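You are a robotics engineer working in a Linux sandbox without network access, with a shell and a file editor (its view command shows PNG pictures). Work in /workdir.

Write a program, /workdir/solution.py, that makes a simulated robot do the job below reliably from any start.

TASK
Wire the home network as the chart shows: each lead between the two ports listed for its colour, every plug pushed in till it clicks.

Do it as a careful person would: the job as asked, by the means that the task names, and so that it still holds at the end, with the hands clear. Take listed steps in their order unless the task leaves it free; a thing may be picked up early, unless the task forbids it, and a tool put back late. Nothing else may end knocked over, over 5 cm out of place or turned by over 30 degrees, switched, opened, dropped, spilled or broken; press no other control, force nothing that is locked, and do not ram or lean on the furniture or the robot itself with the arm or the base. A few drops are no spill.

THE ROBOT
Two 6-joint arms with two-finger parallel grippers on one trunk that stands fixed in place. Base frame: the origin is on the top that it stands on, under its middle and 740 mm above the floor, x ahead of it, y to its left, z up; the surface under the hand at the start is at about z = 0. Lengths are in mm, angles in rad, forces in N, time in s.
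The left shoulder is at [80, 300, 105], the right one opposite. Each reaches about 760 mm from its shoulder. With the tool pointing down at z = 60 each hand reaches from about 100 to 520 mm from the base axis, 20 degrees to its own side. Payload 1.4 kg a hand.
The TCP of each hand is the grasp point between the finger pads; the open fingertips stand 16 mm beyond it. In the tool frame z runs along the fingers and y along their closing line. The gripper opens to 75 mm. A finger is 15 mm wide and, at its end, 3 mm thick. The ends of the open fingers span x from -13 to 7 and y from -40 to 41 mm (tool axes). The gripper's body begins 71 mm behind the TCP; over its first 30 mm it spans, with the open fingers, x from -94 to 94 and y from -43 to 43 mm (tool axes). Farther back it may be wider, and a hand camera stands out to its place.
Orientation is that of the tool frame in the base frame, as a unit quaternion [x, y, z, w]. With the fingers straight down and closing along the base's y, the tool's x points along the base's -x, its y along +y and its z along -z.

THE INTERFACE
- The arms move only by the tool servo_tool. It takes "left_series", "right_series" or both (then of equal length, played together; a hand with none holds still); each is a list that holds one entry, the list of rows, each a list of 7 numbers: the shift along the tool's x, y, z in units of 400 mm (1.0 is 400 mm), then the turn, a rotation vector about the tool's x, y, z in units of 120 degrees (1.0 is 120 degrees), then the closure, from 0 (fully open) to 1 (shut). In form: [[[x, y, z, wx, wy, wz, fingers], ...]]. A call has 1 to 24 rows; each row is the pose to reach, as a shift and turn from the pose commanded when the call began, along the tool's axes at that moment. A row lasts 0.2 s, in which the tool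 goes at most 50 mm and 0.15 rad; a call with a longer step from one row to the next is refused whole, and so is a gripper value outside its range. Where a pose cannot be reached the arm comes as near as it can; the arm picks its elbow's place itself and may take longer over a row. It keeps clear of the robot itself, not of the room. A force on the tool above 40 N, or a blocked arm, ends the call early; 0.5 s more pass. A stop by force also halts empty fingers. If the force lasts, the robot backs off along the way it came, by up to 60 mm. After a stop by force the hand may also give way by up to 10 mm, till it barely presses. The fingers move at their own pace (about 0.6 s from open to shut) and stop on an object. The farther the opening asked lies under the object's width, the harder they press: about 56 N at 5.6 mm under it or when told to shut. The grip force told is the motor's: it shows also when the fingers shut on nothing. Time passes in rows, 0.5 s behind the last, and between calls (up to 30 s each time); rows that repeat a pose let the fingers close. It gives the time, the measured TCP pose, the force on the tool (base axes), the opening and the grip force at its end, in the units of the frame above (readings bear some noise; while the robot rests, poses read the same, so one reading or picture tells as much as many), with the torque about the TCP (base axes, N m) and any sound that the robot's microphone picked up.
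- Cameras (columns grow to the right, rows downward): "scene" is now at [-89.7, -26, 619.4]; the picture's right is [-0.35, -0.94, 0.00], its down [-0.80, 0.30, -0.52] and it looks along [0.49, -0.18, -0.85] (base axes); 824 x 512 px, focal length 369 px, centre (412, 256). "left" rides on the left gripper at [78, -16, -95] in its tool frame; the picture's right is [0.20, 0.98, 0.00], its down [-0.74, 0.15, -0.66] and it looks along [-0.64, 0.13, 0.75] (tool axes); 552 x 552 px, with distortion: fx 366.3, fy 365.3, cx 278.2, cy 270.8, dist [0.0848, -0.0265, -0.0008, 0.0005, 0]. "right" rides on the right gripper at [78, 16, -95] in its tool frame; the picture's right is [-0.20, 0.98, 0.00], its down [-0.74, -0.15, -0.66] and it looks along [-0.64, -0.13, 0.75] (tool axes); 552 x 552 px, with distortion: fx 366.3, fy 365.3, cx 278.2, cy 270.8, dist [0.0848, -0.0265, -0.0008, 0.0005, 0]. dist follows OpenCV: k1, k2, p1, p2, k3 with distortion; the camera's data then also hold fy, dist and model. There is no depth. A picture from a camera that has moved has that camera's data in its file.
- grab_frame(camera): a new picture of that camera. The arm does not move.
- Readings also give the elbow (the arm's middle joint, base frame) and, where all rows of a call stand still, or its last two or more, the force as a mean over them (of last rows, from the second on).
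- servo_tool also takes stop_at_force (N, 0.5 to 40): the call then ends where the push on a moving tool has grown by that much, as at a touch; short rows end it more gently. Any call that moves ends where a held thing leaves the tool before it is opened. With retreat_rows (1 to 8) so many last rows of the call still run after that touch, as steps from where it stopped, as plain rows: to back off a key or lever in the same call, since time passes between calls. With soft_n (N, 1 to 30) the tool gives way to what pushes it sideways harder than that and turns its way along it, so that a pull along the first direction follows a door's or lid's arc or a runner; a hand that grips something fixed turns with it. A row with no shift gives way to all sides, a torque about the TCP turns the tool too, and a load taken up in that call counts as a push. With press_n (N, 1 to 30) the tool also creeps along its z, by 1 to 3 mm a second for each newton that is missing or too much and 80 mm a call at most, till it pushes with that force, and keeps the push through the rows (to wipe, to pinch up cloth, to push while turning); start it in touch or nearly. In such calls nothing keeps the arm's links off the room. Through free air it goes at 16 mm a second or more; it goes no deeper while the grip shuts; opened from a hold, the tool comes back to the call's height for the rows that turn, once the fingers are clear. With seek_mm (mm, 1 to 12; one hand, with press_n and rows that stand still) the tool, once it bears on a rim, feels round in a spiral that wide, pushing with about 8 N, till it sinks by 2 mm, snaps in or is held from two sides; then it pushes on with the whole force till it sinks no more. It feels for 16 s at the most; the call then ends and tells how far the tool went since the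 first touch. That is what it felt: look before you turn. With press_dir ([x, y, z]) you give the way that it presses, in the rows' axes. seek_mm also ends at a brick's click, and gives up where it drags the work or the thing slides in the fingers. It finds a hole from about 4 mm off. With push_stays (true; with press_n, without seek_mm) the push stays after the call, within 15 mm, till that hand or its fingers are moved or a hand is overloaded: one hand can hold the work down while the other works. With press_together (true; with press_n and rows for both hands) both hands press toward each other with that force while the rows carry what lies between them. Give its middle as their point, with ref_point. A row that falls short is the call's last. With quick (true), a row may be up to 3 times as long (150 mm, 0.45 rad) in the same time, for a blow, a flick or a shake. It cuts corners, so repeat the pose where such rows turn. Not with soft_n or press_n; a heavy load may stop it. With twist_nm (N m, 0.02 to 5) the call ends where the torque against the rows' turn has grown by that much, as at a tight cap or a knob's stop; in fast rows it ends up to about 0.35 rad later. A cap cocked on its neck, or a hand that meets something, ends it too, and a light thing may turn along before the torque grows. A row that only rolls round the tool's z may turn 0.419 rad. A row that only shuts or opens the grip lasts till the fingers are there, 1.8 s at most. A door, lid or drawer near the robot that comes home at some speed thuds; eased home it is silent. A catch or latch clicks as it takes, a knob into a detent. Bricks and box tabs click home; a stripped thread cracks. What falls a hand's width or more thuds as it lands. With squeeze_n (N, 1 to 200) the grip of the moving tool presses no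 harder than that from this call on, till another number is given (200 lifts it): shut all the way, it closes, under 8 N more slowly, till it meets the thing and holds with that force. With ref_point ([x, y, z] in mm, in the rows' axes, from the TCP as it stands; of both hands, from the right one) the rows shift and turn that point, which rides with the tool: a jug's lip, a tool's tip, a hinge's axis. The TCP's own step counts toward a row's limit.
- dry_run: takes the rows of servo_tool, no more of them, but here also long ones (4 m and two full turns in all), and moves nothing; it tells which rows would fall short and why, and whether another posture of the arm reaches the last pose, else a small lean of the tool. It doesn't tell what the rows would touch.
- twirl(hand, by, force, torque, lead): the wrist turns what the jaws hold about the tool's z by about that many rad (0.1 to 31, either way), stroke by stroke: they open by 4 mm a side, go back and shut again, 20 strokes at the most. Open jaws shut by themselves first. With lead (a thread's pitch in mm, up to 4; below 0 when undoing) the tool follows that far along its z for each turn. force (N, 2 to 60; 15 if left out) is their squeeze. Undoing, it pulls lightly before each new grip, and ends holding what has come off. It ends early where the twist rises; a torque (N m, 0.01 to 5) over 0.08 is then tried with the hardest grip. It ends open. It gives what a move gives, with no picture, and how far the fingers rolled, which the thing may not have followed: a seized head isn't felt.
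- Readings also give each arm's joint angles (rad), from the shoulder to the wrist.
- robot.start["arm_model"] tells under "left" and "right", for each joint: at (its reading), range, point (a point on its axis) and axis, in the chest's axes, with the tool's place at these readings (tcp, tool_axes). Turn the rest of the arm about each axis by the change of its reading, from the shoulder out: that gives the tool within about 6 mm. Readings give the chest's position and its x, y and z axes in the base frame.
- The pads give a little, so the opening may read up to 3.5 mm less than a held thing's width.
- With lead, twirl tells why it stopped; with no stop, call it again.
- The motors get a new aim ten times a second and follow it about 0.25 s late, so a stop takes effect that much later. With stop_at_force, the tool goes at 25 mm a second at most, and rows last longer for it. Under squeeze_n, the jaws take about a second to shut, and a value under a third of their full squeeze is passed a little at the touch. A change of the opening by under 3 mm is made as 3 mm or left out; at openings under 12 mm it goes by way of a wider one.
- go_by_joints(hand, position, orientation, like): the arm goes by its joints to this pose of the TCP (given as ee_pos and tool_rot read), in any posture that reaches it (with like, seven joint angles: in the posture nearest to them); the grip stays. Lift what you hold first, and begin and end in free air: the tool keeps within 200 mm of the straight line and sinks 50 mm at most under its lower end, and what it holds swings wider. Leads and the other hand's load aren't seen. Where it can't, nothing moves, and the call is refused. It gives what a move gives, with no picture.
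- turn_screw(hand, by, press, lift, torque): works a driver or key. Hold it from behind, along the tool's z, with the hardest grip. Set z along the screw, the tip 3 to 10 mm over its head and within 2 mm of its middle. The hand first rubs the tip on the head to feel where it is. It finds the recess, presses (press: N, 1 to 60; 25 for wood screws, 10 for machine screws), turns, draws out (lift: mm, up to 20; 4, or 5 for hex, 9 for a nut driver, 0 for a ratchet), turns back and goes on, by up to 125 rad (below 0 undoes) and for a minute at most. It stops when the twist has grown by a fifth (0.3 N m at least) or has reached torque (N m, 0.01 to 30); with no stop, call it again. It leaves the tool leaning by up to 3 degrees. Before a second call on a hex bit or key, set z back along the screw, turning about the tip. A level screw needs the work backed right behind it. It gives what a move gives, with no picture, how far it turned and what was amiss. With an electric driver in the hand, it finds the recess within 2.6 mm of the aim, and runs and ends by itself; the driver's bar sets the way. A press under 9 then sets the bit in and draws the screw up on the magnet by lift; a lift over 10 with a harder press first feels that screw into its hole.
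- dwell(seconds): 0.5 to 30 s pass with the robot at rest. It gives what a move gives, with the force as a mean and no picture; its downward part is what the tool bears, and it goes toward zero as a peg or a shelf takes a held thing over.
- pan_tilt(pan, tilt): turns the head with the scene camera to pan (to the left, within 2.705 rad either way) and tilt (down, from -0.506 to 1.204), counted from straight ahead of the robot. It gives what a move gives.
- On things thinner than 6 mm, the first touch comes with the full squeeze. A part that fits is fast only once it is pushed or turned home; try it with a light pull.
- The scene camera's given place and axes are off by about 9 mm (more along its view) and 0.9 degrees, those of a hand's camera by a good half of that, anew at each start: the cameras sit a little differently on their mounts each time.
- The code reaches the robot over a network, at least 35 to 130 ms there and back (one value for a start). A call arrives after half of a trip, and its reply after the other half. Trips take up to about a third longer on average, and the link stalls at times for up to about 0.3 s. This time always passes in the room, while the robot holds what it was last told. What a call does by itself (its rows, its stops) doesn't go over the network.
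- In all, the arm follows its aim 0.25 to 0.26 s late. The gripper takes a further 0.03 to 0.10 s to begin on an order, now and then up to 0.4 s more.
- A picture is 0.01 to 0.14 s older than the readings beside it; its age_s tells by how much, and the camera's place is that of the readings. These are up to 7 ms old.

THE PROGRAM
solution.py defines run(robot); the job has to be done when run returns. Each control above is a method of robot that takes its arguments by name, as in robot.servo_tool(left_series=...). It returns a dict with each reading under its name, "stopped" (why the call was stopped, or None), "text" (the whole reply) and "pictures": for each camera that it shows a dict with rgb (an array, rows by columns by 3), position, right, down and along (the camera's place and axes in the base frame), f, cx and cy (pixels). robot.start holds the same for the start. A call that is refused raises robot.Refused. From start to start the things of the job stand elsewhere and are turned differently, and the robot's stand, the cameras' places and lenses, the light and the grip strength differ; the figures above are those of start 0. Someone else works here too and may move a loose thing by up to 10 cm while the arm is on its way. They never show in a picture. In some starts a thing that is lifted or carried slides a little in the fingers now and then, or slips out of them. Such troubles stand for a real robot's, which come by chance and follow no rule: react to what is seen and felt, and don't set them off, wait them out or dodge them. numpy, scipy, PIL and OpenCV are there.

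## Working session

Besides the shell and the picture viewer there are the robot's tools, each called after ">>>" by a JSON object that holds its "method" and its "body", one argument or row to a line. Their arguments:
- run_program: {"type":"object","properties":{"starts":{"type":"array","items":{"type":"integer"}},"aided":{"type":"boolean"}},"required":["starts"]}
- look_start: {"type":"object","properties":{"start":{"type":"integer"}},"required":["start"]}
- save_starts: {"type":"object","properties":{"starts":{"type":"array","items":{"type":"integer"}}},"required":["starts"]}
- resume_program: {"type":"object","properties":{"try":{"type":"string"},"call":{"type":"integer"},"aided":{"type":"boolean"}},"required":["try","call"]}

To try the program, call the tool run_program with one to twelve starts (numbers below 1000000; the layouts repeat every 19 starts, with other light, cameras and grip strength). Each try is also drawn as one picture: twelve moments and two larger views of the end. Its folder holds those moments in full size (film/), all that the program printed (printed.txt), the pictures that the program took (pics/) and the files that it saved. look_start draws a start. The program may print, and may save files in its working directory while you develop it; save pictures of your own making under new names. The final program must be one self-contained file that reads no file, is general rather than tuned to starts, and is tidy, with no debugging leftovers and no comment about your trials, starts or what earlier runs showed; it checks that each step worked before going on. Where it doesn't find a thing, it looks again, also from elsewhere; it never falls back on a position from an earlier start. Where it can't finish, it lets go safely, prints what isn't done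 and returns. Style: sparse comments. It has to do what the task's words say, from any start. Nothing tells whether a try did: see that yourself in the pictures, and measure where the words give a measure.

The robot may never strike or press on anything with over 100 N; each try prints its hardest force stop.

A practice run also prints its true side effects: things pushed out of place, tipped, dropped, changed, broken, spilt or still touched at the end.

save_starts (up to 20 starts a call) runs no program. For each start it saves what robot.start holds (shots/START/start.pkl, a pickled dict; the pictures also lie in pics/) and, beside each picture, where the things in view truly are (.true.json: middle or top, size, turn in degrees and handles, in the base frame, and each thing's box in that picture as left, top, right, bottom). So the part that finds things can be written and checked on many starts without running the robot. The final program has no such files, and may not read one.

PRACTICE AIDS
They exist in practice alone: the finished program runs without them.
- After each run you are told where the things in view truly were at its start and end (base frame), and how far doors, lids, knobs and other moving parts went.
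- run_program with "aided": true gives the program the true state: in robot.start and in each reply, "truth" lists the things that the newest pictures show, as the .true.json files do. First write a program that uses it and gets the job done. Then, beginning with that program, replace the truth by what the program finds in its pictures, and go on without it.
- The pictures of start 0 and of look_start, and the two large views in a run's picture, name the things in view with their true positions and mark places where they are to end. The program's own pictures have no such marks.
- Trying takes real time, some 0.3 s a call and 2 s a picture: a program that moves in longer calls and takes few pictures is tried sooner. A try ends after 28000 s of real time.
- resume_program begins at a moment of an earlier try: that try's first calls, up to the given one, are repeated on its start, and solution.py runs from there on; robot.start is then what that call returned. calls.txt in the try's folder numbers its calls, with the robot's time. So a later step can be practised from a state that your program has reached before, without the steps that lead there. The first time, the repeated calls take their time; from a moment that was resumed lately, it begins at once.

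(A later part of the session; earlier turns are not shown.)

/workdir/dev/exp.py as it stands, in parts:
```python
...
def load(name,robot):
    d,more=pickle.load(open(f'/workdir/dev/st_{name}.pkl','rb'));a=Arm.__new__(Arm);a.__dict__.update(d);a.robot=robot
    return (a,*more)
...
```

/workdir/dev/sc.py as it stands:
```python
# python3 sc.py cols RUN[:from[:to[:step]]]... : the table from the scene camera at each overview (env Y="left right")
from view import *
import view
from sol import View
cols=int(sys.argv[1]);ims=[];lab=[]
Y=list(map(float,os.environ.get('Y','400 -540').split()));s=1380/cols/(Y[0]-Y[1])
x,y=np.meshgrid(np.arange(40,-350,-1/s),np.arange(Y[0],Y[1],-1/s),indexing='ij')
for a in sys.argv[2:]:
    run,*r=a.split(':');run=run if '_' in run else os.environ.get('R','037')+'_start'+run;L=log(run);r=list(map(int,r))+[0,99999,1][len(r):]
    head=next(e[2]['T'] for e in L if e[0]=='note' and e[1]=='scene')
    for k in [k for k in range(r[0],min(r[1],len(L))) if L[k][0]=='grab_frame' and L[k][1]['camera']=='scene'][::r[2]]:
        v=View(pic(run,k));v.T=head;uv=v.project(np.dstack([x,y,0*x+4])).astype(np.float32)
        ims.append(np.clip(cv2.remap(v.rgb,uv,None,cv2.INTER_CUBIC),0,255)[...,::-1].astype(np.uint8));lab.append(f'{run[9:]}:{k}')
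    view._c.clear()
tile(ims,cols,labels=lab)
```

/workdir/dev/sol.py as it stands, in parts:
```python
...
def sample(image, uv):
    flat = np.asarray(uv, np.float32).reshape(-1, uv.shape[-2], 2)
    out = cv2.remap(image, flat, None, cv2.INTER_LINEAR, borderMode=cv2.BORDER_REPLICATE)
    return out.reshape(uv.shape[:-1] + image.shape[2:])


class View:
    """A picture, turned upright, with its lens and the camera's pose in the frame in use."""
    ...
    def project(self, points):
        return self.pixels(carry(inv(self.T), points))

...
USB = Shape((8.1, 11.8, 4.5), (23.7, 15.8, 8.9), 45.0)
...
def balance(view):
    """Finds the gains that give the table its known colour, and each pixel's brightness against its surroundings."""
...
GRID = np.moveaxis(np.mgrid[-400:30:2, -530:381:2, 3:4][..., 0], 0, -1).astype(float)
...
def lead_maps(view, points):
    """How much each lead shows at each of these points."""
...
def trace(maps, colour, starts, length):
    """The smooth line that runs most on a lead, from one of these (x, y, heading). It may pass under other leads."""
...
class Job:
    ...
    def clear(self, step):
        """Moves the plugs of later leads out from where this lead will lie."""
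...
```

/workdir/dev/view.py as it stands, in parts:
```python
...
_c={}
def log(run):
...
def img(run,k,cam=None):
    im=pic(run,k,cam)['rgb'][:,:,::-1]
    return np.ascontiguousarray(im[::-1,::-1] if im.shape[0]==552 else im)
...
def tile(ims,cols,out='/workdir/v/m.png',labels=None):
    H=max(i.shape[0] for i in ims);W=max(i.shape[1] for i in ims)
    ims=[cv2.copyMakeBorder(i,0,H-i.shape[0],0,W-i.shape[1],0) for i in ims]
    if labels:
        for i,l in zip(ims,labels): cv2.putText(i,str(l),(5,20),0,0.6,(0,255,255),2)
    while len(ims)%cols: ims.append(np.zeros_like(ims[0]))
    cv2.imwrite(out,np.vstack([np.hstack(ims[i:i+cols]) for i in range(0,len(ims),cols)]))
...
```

View /workdir/v/m.png

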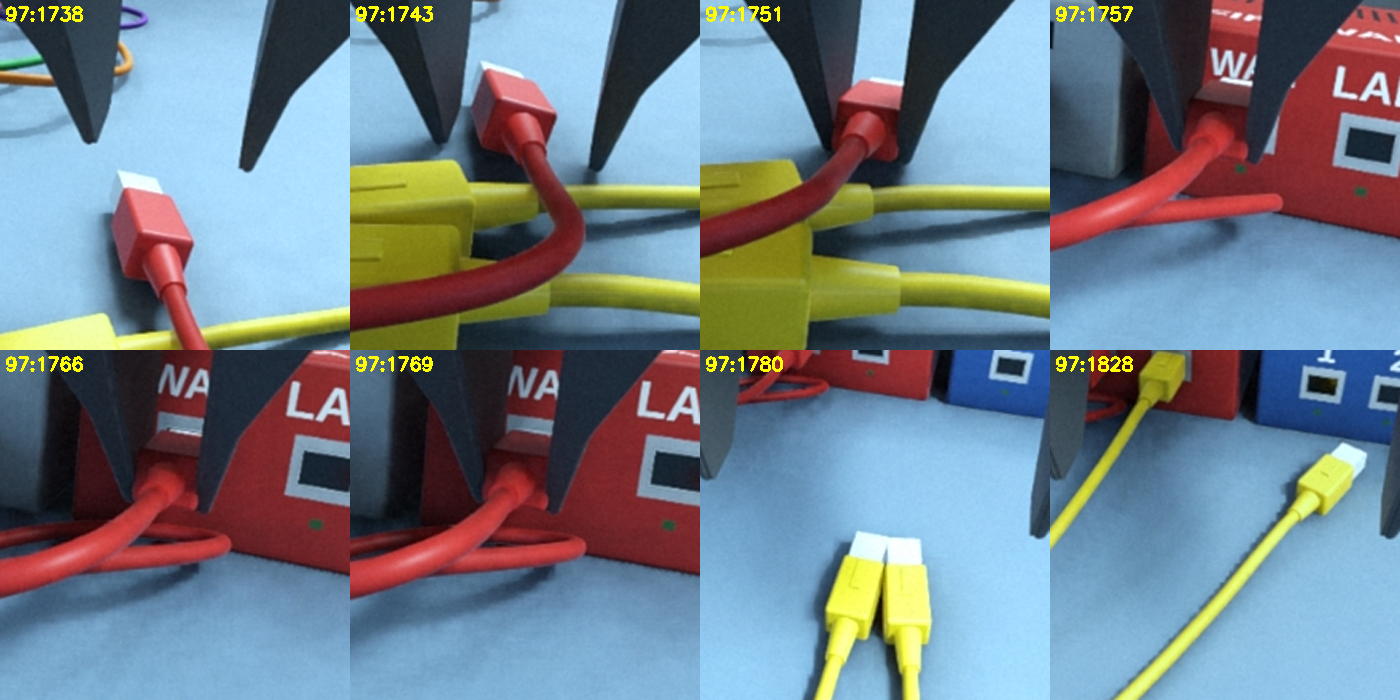

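```bash
cd /workdir && awk '$1>=3000 && $1<=3136' runs/045_start106/trace.txt | cut -c1-170 | grep -v "rock\|shut" | head -60; echo; awk '$1>=2135 && $1<=2250' runs/045_start110/trace.txt | cut -c1-170 | head -40
```

```text
3000 1933  inspect (switch 7,panel C,panel B,switch 3,switch 6,panel E)
3007 1933   shortfall black backup USB -> 0.55 k=3003
3010 1933   shortfall black server USB -> 0.92 k=3003
3016 1933   shortfall teal server LAN -> 0.77 k=3012
3019 1933   shortfall pink panel E -> 1.47 k=3012
3022 1933   shortfall blue panel D -> 0.92 k=3012
3028 1933   shortfall purple panel C -> 1.39 k=3024
3031 1933   shortfall green panel B -> 1.01 k=3024
3034 1933   shortfall orange panel A -> 1.37 k=3024
3041 1933   shortfall teal switch 8 -> 1.30 k=3037
3044 1933   shortfall purple switch 7 -> 1.09 k=3037
3050 1933   shortfall pink switch 6 -> 8.43 k=3046
3050 1933   mend switch 6 pink
3051 1954    push_home L switch 6 pink 0.77
3065 1984    push_home L switch 6 pink 0.84
3068 1989      align L -> None 
3076 1996     look L False -> . NOT PLACED
3081 2016   mend MISHAP no click
3081 2016   put_down L
3083 2021     align L -> None 
3085 2024    play -> False STOP stopped in row 7 (left hand): the force on the tool passed its limit at 42 N (the readings are from after the stop); the commanded pose is
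3088 2024   shortfall blue switch 5 -> 0.59 k=3046
3091 2024   shortfall orange switch 4 -> 0.31 k=3046
3092 2025    align L -> None 
3098 2025   shortfall green switch 3 -> 2.41 k=3094
3101 2025   shortfall yellow switch 1 -> 0.43 k=3094
3107 2025   shortfall yellow firewall LAN -> 1.12 k=3103
3110 2025   shortfall red firewall WAN -> 0.00 k=3103
3113 2025   look L -> . NOT PLACED
3113 2025  clear 2
3116 2025   overview  -> None k=3115
3116 2025  plug_end pink 0
3116 2025   locate pink
3116 2025    cord pink -> . 348 [-9.13 -42.11]
3125 2025    overview  -> None k=3124
3125 2025    cord pink -> . 348 [-8.41 -43.28]
3134 2025   locate -> () 
3134 2025   fetch pink None None

2135 1980    offset L switch 1 -> [8.29 -0.19 0.32] 
2136 1985    rock L switch 1 18 11.00 3 4 -> True -326.0 snap
2139 1989  inspect (switch 7,panel C,panel B,switch 3,switch 6,panel E)
2146 1989   shortfall black backup USB -> 0.51 k=2142
2149 1989   shortfall black server USB -> 0.66 k=2142
2155 1989   shortfall teal server LAN -> 1.39 k=2151
2158 1989   shortfall pink panel E -> 1.21 k=2151
2161 1989   shortfall blue panel D -> 0.54 k=2151
2167 1989   shortfall purple panel C -> 2.56 k=2163
2170 1989   shortfall green panel B -> 0.95 k=2163
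2173 1989   shortfall orange panel A -> 1.74 k=2163
2179 1989   shortfall teal switch 8 -> 1.16 k=2175
2182 1989   shortfall purple switch 7 -> 1.54 k=2175
2185 1989   shortfall pink switch 6 -> 1.67 k=2175
2188 1989   shortfall blue switch 5 -> 0.68 k=2175
2195 1989   shortfall orange switch 4 -> None k=2191
2198 1989   shortfall green switch 3 -> 1.33 k=2191
2204 1989   shortfall yellow switch 1 -> 1.84 k=2200
2210 1989   shortfall yellow firewall LAN -> 0.98 k=2206
2213 1989   shortfall red firewall WAN -> 0.64 k=2206
2219 1989   shortfall red modem LAN -> 0.40 k=2215
2219 1989  clear 7
2222 1989   overview  -> None k=2221
2222 1989  plug_end orange 0
2222 1989   locate orange
2222 1989    cord orange -> . 372 [-30.24 14.58]
2228 1989    overview  -> None k=2227
2228 1989    cord orange -> . 372 [-30.19 14.25]
2248 1989   locate -> () 
2248 1989   fetch orange None None
```

```bash
cd /workdir/dev && python3 - <<'E'
from view import *
import view
ims=[];lab=[]
for run,ks in (('045_start106',(3037,3046,3094)),('045_start110',(2175,2191,2200))):
    for k in ks:
        try: ims.append(img(run,k)); lab.append(k)
        except Exception as e: print(run,k,'missing')
    view._c.clear()
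tile(ims,3,labels=lab)
E
```

```text
045_start110 2175 missing
045_start110 2191 missing
045_start110 2200 missing
```

View /workdir/v/m.png

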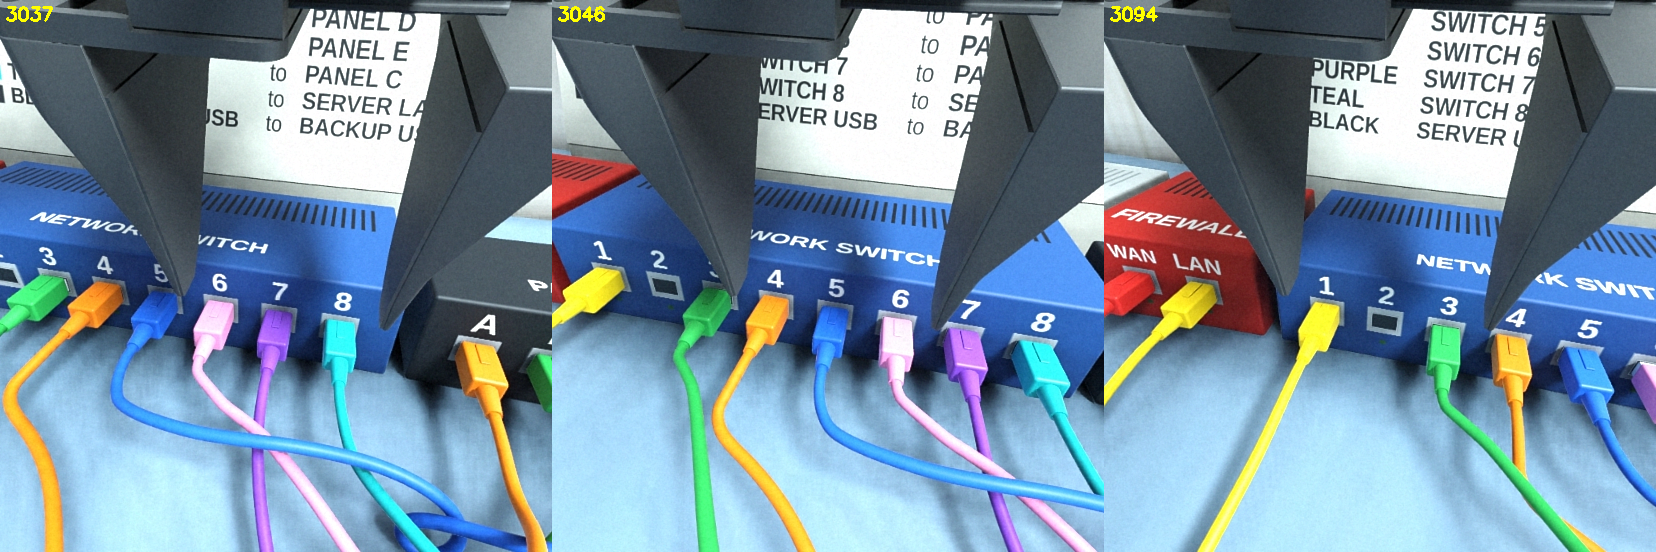

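```bash
cd /workdir/dev && sed -i "s/head=next(e\[2\]\['T'\] for e in L if e\[0\]=='note' and e\[1\]=='scene')/head=next(e[2]['T'] for e in L if e[0]=='note' and isinstance(e[1],str))/" sc.py && R=045 Y="60 -540" python3 sc.py 3 103:0:1100:2 109:0:900:2
```

```text
(no output)
```

View /workdir/v/m.png

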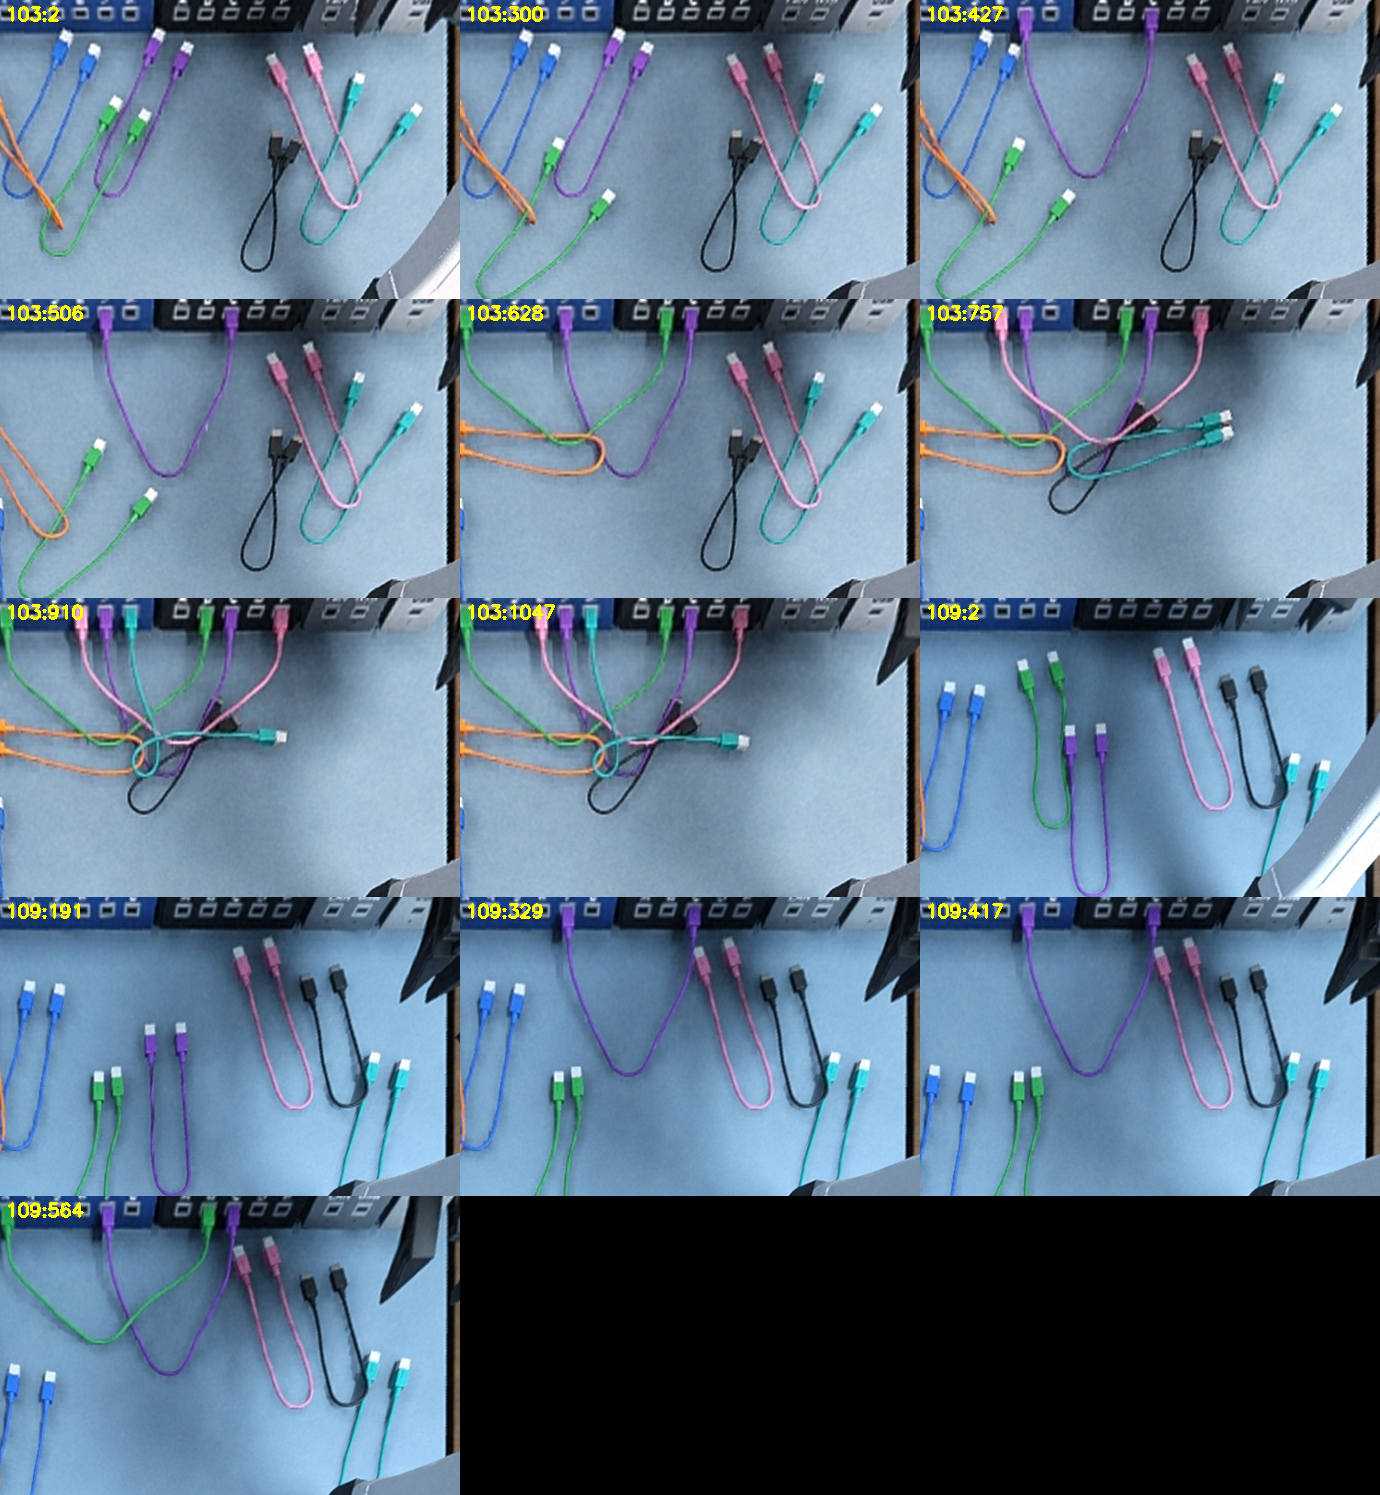

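```bash
cd /workdir/dev && cat > mv.py <<'E'
# python3 mv.py cols scale NN:k:k-k ... : whole pictures (the last at or before k, or all in a range)
from view import *
import view
cols=int(sys.argv[1]);sc=float(sys.argv[2]);ims=[];lab=[]
for a in sys.argv[3:]:
    run,*r=a.split(':');run=run if '_' in run else os.environ['R']+'_start'+run;L=log(run);ks=[]
    for x in r:
        if '-' in x: lo,hi=map(int,x.split('-'));ks+=[k for k in range(lo,min(hi+1,len(L))) if L[k][0]=='grab_frame']
        else:
            k=min(int(x),len(L)-1)
            while L[k][0] not in('grab_frame','gap'): k-=1
            ks+=[k]*(L[k][0]!='gap')
    for k in ks:
        i=img(run,k);i=np.uint8(255*(i/255.)**float(os.environ.get('G',1)));f=sc*552/i.shape[1];ims.append(cv2.resize(i,None,fx=f,fy=f,interpolation=cv2.INTER_AREA));lab.append(f'{run[9:]}:{k}')
    view._c.clear()
tile(ims,cols,labels=lab)
E
R=045 python3 mv.py 4 0.65 109:680-760 106:945-1012
```

```text
(no output)
```

View /workdir/v/m.png

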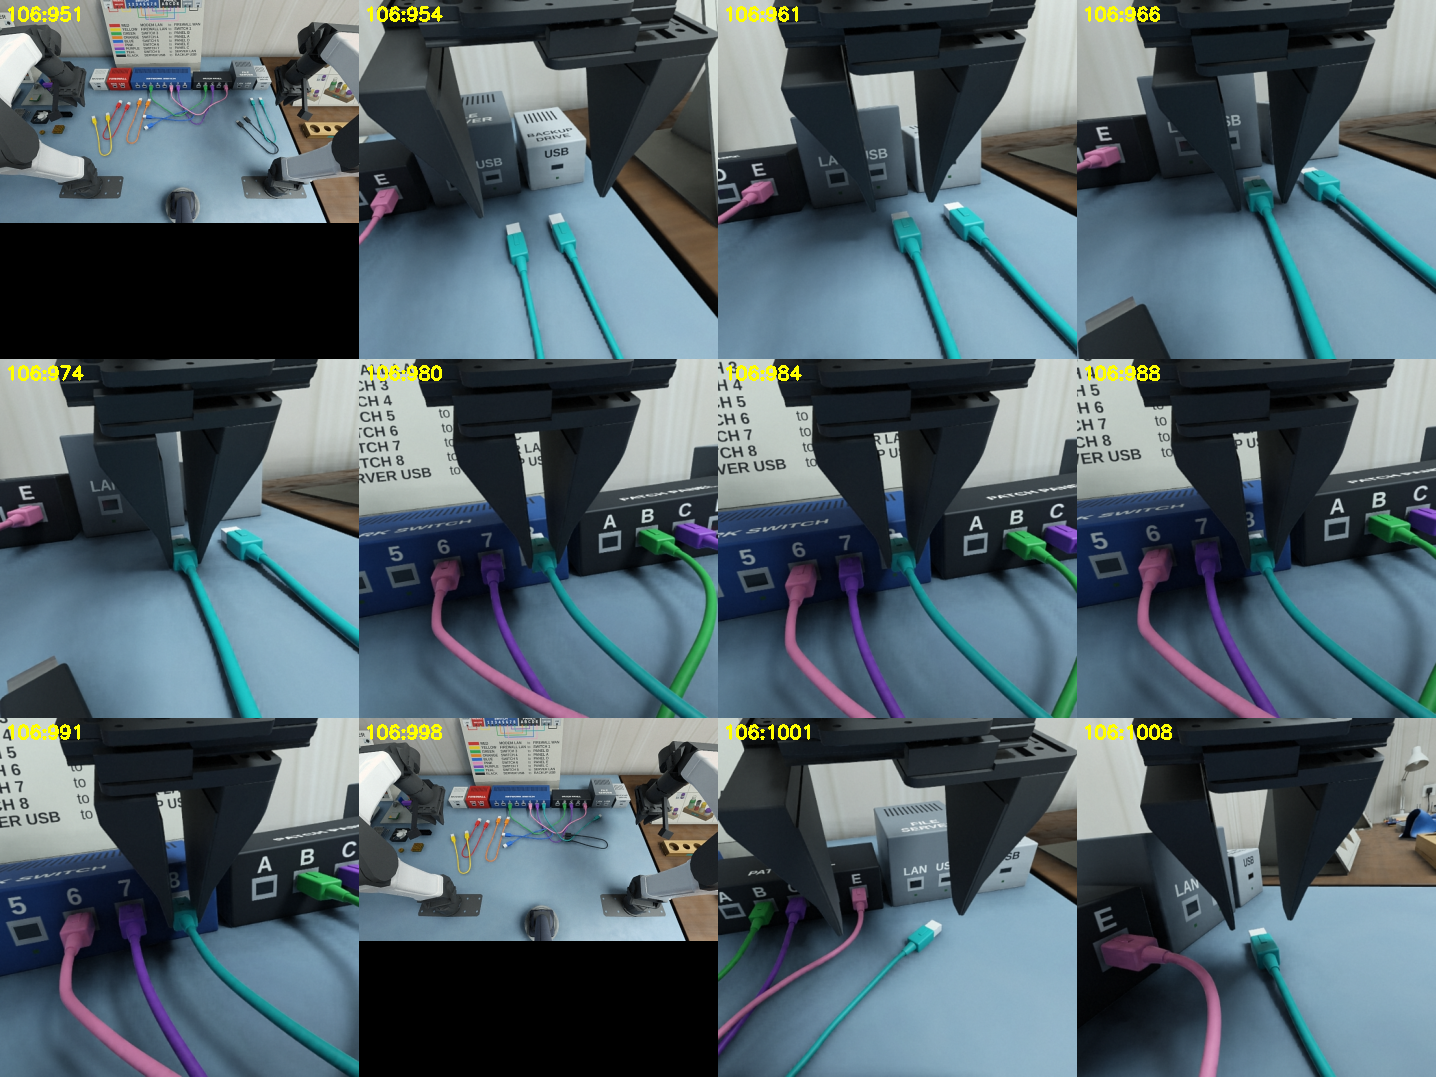

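```bash
cd /workdir/dev && R=045 Y="160 -440" python3 sc.py 4 96:640:1300 104:1780:2600:2 105:880:1170
```

```text
(no output)
```

View /workdir/v/m.png

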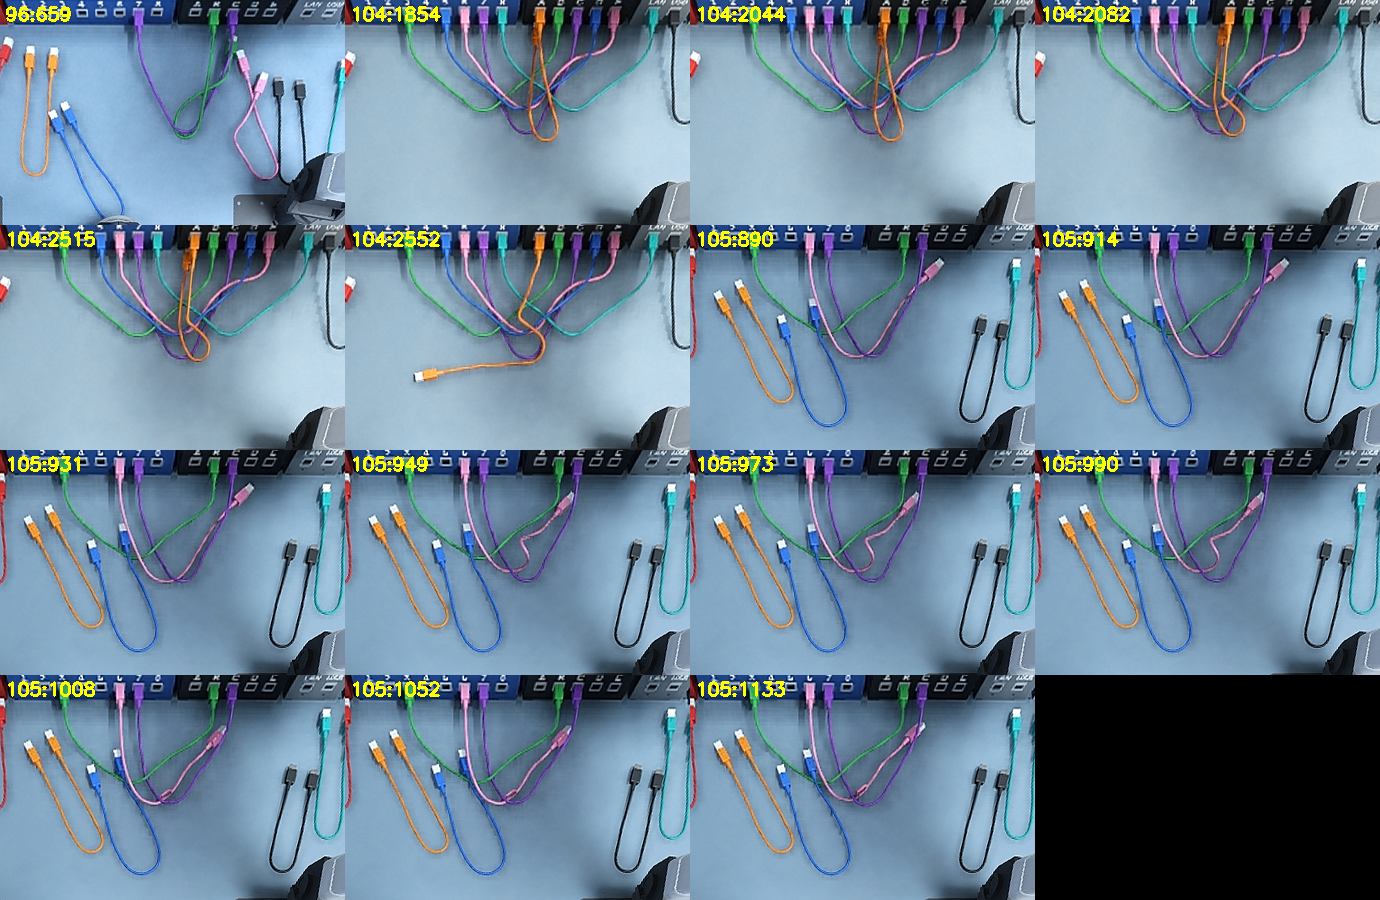

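```bash
cd /workdir/dev && cat mock.py && cat > mkscenes.py <<'E'
# collects the scene pictures of runs into tmp/scenes.pkl
from view import *
import view,re
out=[]
for d in sorted(glob.glob('/workdir/runs/045_*')+glob.glob('/workdir/runs/041_*')+glob.glob('/workdir/runs/037_*')):
    run=d.split('/')[-1]
    try: L=log(run);head=next(e[2]['T'] for e in L if e[0]=='note' and isinstance(e[1],str))
    except Exception as x: print(run,'skip',x);view._c.clear();continue
    snaps={}
    for l in open(d+'/trace.txt'):
        w=l.split()
        if 'snap' in l and w[2]=='rock': snaps.setdefault(w[4]+' '+w[5],int(w[0]))
    for k,e in enumerate(L):
        if e[0]=='grab_frame' and e[1]['camera']=='scene' and k>5:
            out.append((run,k,head,e[2]['pictures']['scene'],[p for p,j in snaps.items() if j<k]))
    view._c.clear()
print(len(out));pickle.dump(out,open('/tmp/scenes.pkl','wb'))
E
time python3 mkscenes.py; ls -la /tmp/scenes.pkl
```

```text
import pickle,os
from trace_ import Proxy
from sol import *
def job_of(run):
    f=f'/workdir/tmp/job_{run}.pkl'
    if not os.path.exists(f):
        j=Job(Proxy(None,replay=(run,500),out='/tmp/l.pkl'));j.robot=None
        for h in j.hands: h.robot=None
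        pickle.dump(j,open(f,'wb'))
    return pickle.load(open(f,'rb'))
def moved(j,x,y):
    d=shift(-x,-y)@inv(j.base)
    j.base=d@j.base
    for h in j.hands: h.base=j.base;h.error[:]=0
def empty(j):
    j.scene=1;j.maps={c:np.zeros(GRID.shape[:2],np.float32) for c in CHART};j.loose={c:[] for c in CHART}
1382
-rw-r--r-- 1 agent agent 902206517 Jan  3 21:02 /tmp/scenes.pkl
real	0m5.931s
user	0m3.435s
sys	0m2.459s
```

```bash
cd /workdir/dev && python3 - <<'E'
import pickle,numpy as np,itertools
S=pickle.load(open('/tmp/scenes.pkl','rb'));out=[]
for run,g in itertools.groupby(S,key=lambda s:s[0]):
    g=list(g);n=min(len(g),max(6,len(g)//7))
    out+=[g[int(i)] for i in np.linspace(0,len(g)-1,n)]
print(len(out));pickle.dump(out,open('/tmp/scenes.pkl','wb'))
E
cat > an50.py <<'E'
from view import *
from sol import *
S=pickle.load(open('/tmp/scenes.pkl','rb'))
sel=[s for s in S if 'switch 8' in s[4] and not('server USB' in s[4] and 'backup USB' in s[4])]
print(len(sel),[(s[0][1:3]+s[0][9:],s[1]) for s in sel][::3])
ims=[];lab=[]
for run,k,head,p,ports in sel[1::max(1,len(sel)//8)][:8]:
    v=View({**p,'rgb':cv2.imdecode(p['rgb'],1)});v.T=head;balance(v)
    m=lead_maps(v,GRID)['black'];uv=v.project(GRID);im=np.uint8(np.clip(sample(v.rgb,uv),0,255))[::-1,::-1,::-1]
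    sh=sample(v.shade,uv)
    ims+=[np.ascontiguousarray(im),cv2.cvtColor(np.uint8(255*m[::-1,::-1]),cv2.COLOR_GRAY2BGR),cv2.cvtColor(np.uint8(255*np.clip(sh[::-1,::-1],0,1)),cv2.COLOR_GRAY2BGR)];lab+=[f'{run[9:]}:{k}','','']
tile(ims,3,labels=lab)
E
python3 an50.py
```

```text
229
41 [('3758', 3336), ('3759', 2402), ('3761', 756), ('3769', 1610), ('3773', 3380), ('4182', 1065), ('4184', 5416), ('4188', 1029), ('45103', 1530), ('45104', 1240), ('45109', 2107), ('45109', 4347), ('45110', 1271), ('45113', 847)]
```

View /workdir/v/m.png

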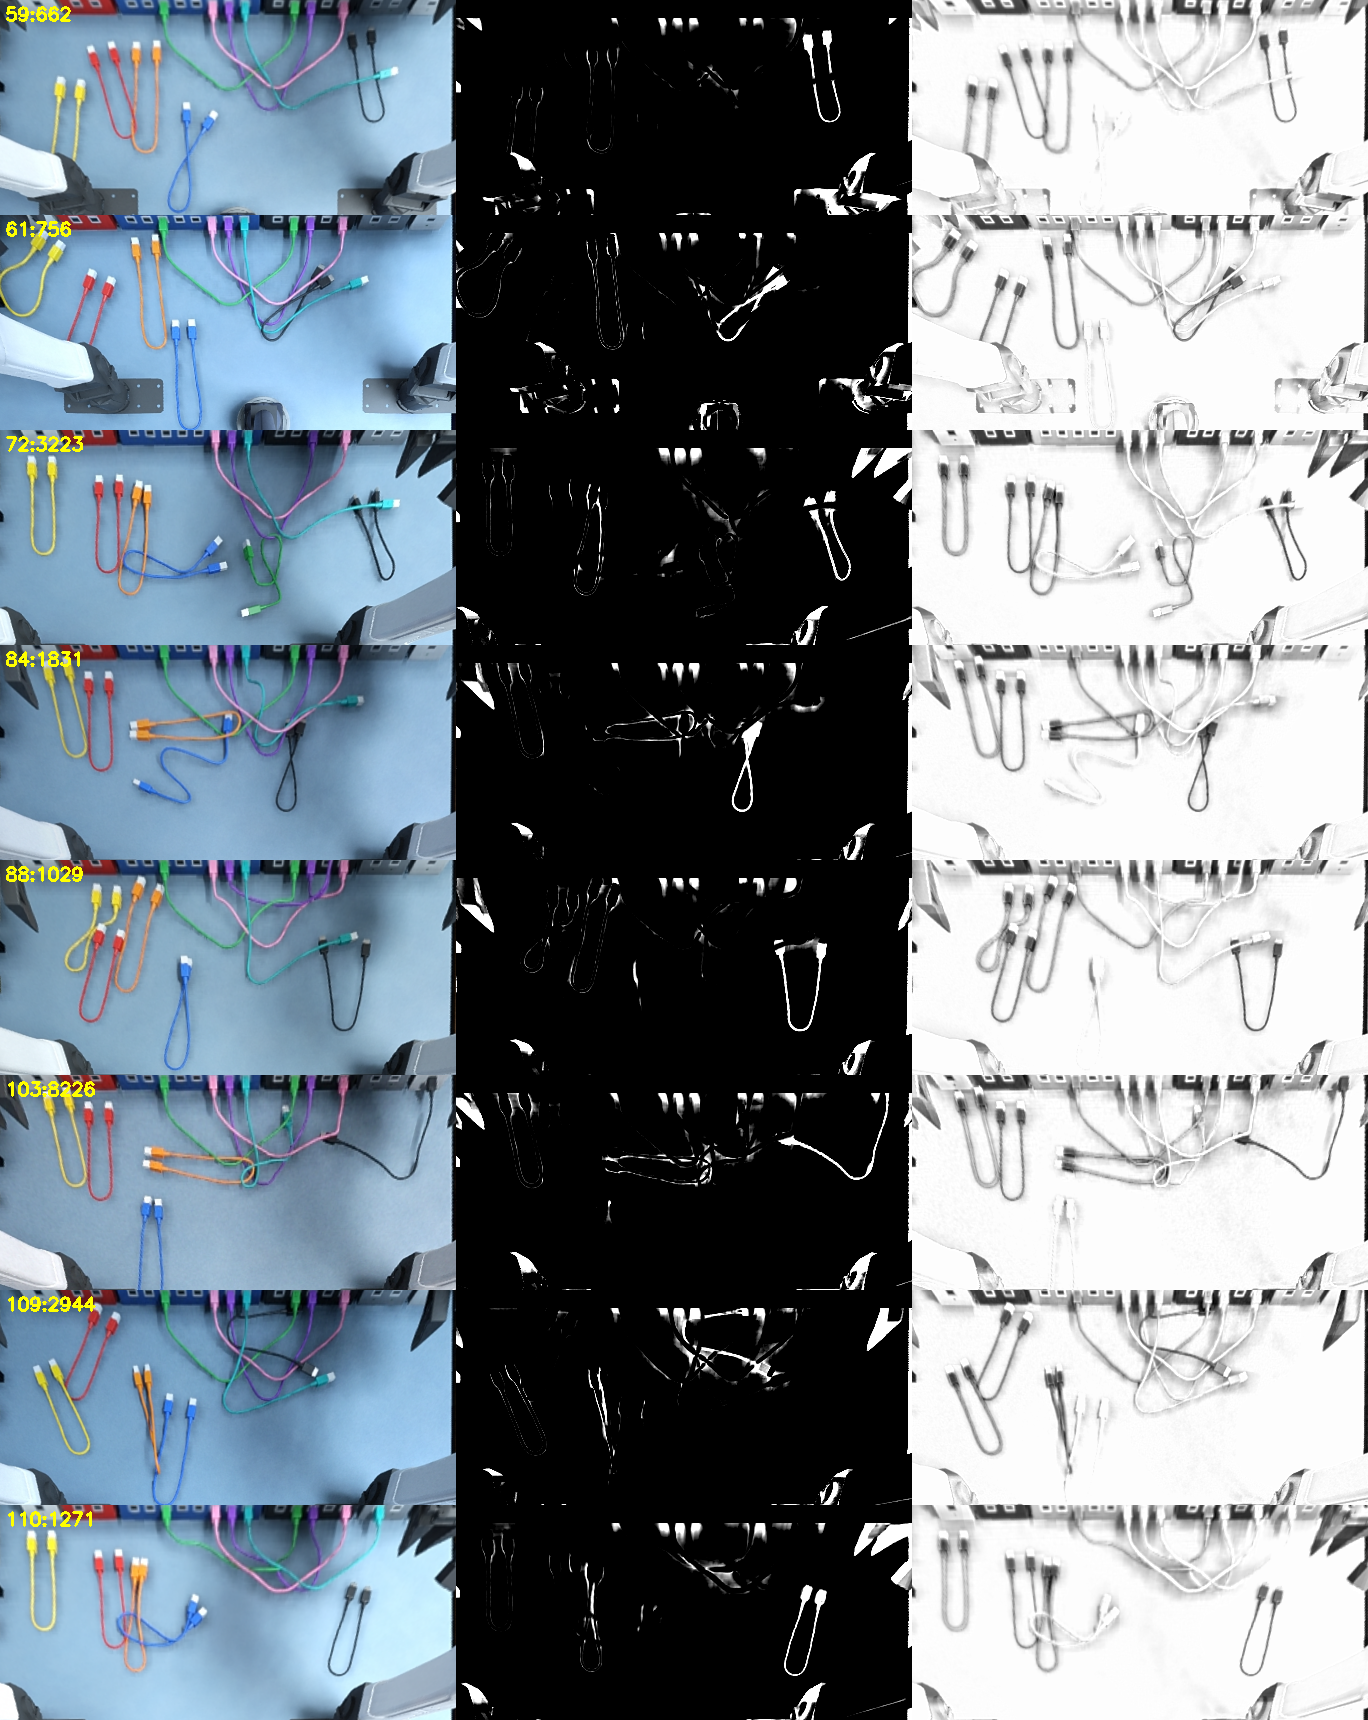

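```bash
cd /workdir && f(){ awk -v a=$2 -v b=$3 '$1>=a && $1<=b' runs/045_start$1/trace.txt | grep "refit\|offset\|gauge\|NOT PL" | sed 's/.*refit . -> (<[^>]*>,/refit /; s/.*offset.*-> //; s/.*gauge.*held/gauge/; s/.*NOT PLACED/NP/' | tr '\n' ' '; echo; echo; }; f 110 850 912; f 110 945 995; f 110 1135 1215; f 110 1300 1368; f 110 1400 1465; f 112 880 935; f 112 1010 1085; f 112 2225 2295; f 106 1665 1740; cd dev; R=045 H=100 G=0.8 python3 pf.py 6 235 110:862:875:885:1150:1170:1320 112:905:1030:2245:2270 106:1690:1710
```

```text
refit 0.23) held <30.5 0.2 6.0 | -0 1 0> refit 0.85) held <30.6 0.2 5.9 | -1 -0 -0> [-7.25 15.00 11.30]  gauge <38.4 -0.7 3.2 | -1 -0 -0> [-0.10 11.41 0.76]  [-0.97 9.92 0.15]  [-1.82 9.31 0.47]  [-1.13 9.80 -0.22]  [-1.19 9.46 -0.14]  [5.13 13.56 2.16]  [0.29 10.14 0.73]  [-1.14 9.25 1.55]  [0.10 9.43 -2.45]  

refit 0.75) held <32.2 0.3 4.6 | 1 -0 -0> refit 0.44) held <32.3 0.3 4.4 | 1 -0 -0> [-3.37 11.83 12.04]  gauge <36.2 -0.2 3.1 | 1 -0 -0> [1.19 9.56 1.82]  [0.55 9.28 -0.31]  [0.89 7.37 1.00]  [1.52 7.61 -1.19]  [1.75 7.24 0.49]  [1.06 6.75 -0.09]  [-0.15 6.70 1.52]  [0.99 6.28 -1.92]  

NP refit 1.00) held <20.8 -0.5 -3.8 | 0 2 -0> refit 0.79) held <20.7 -0.6 -4.1 | 0 2 -1> [1.83 0.49 13.93]  gauge <19.4 -0.4 -3.5 | 0 2 -1> [0.17 0.70 0.19]  [0.34 0.96 0.65]  [0.05 1.70 -0.61]  [0.23 1.98 -0.15]  [0.52 -2.19 1.28]  [0.27 0.16 -0.52]  [0.30 0.51 -0.19]  [0.26 0.35 -0.88]  [0.52 0.67 -0.62]  [0.80 -0.47 1.26]  [0.68 -0.17 1.44]  [0.72 0.96 2.57]  [0.48 1.53 2.64]  [-0.16 -0.57 -2.88]  [-0.32 -0.60 -2.63]  

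refit 0.55) held <26.2 0.3 11.3 | -0 -12 -0> [-3.10 -0.85 13.84]  gauge <30.2 -0.2 10.1 | -0 -12 -0> [0.65 -0.49 1.72]  [0.88 -0.46 1.79]  [0.33 -0.84 0.26]  [0.30 -0.87 0.25]  [0.40 -0.64 0.04]  [0.52 -0.71 -0.16]  [0.51 1.45 -0.01]  [0.45 1.42 -0.82]  [0.55 1.41 -0.57]  [0.49 -1.76 0.29]  [0.41 -1.81 0.30]  [1.05 -0.46 4.74]  [1.14 -0.62 4.96]  [0.35 0.16 -4.54]  [0.42 0.17 -4.49]  

refit 0.23) held <28.6 0.1 2.7 | -0 -1 0> [-9.19 -0.58 11.11]  gauge <38.6 -1.1 -1.0 | -0 -1 0> [0.57 -0.48 -0.21]  [0.96 -0.26 -0.28]  [0.73 0.54 0.64]  [0.94 0.62 0.66]  [0.56 0.45 0.90]  [1.47 0.82 0.71]  [0.29 -1.59 -2.03]  [0.90 -1.44 -2.29]  [0.66 2.19 1.45]  [0.88 2.24 1.35]  [1.48 -1.46 -0.64]  [4.16 -0.80 0.21]  NP 

refit 0.24) held <12.0 -0.2 -2.2 | -0 3 -0> refit 0.29) held <12.0 -0.2 -2.8 | -1 3 -0> [-20.54 -0.10 3.65]  gauge <24.2 -1.4 -8.3 | -1 3 -0> [-9.04 -2.26 -5.06]  [-8.27 1.91 1.81]  [-8.54 0.81 -1.63]  [-8.81 -1.61 -1.68]  [13.31 1.08 8.56]  [14.24 -1.86 13.28]  

refit 0.09) held <30.2 -0.3 3.9 | 0 -1 0> refit 0.41) held <31.0 -0.4 5.9 | 0 0 0> [0.44 -0.14 12.92]  gauge <31.0 -0.4 5.9 | 0 0 0> [0.31 -1.09 -0.55]  [1.23 -0.98 -0.41]  [0.47 -0.71 -0.74]  [1.63 -0.53 -0.76]  [2.62 0.05 4.76]  [2.76 0.05 4.73]  [4.86 -0.01 4.48]  [4.26 -0.06 4.53]  [5.28 -0.04 4.41]  [4.90 -0.05 4.45]  [5.76 -0.03 4.44]  [5.15 -0.05 4.36]  [6.10 0.06 4.38]  [5.41 0.01 4.15]  [6.32 0.03 4.28]  

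refit 0.62) held <19.5 0.3 4.4 | -1 2 -0> [1.89 -1.21 13.24]  gauge <18.1 0.1 5.0 | -1 2 -0> [2.27 -0.17 -0.18]  [2.34 0.39 -0.01]  [2.24 0.30 -0.07]  [2.82 0.41 -0.13]  [2.20 -0.34 1.33]  [2.21 0.32 0.39]  [1.95 -0.23 -1.19]  [2.33 0.25 -0.98]  [2.24 0.83 0.21]  [2.32 0.63 0.38]  [2.30 -0.22 0.23]  [2.53 0.22 0.28]  [0.74 -1.58 2.18]  [0.82 -1.58 2.27]  [1.88 -0.43 -2.16]  [2.05 0.24 -1.73]  

refit 0.35) held <24.4 -0.3 -0.6 | -0 -0 0> refit 0.18) held <23.7 -0.5 -1.8 | 0 1 -0> [-12.03 -0.66 8.06]  gauge <35.9 -2.1 -6.9 | 0 1 -0> [0.76 -0.95 -0.12]  [1.02 -0.88 -0.24]  [0.69 -0.93 0.60]  [1.07 -0.78 0.53]  [0.88 0.38 0.31]  [1.01 0.42 0.46]  [0.86 -0.39 -1.31]  [1.11 -0.32 -1.30]  [0.89 2.02 -1.15]  [1.07 2.06 -1.16]  [0.90 -1.99 1.34]  [0.97 -1.91 1.09]  [0.82 0.23 2.87]  [1.05 0.31 2.88]  [0.93 0.44 -3.27]  [1.14 0.52 -3.29]  
```

View /workdir/v/m.png

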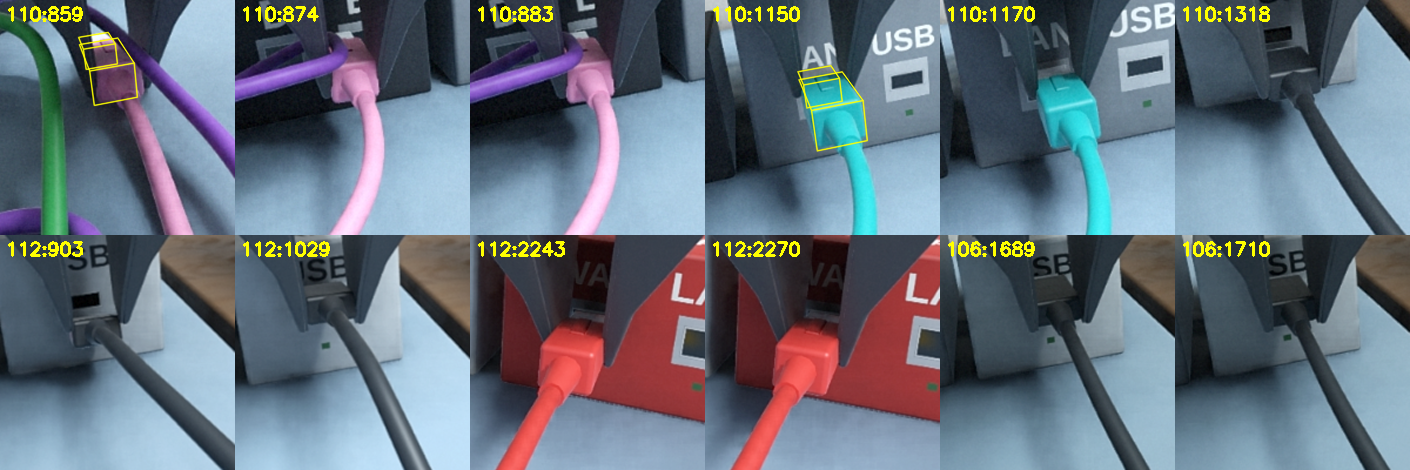

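```bash
cd /workdir && for s in 112 108 96 109; do grep -n "retake [LR]" runs/045_start$s/trace.txt | awk -F: '{print $2}' | awk '{printf "%s ", $1}'; echo; done; awk '$1>=875 && $1<=910' runs/045_start108/trace.txt | grep -v "look\|latch" | cut -c1-150; cd dev; R=045 N=1 H=170 G=0.8 python3 pf.py 6 235 112:1375:1385:1502:1511:1587:1597 108:978:987:1143:1152:876:895
```

```text
1377 1502 1586 
976 1151 
1608 1669 1838 1918 1973 
524 4448 4679 5431 
 883  719    spin L R <0.0 3.0 5.0 | 0 0 0> 0 -0.00
 886  747      align L -> None 
 891  756     shut L 20 -> None w 0.8 z 104.8
 895  762     shut L 20 -> None w 0.0 z 104.2
 899  768     shut L 20 -> None w 0.0 z 103.8
 900  770    spin MISHAP the other hand missed the nose
 903  776   turn_over MISHAP the other hand missed the nose
 903  776  plug_end MISHAP the other hand missed the nose
 903  776  put_down R
 905  782   lay R <-152.0 -244.0 6.0 | 0 0 0>
 908  787  plug_end pink 4
 908  787   locate pink
```

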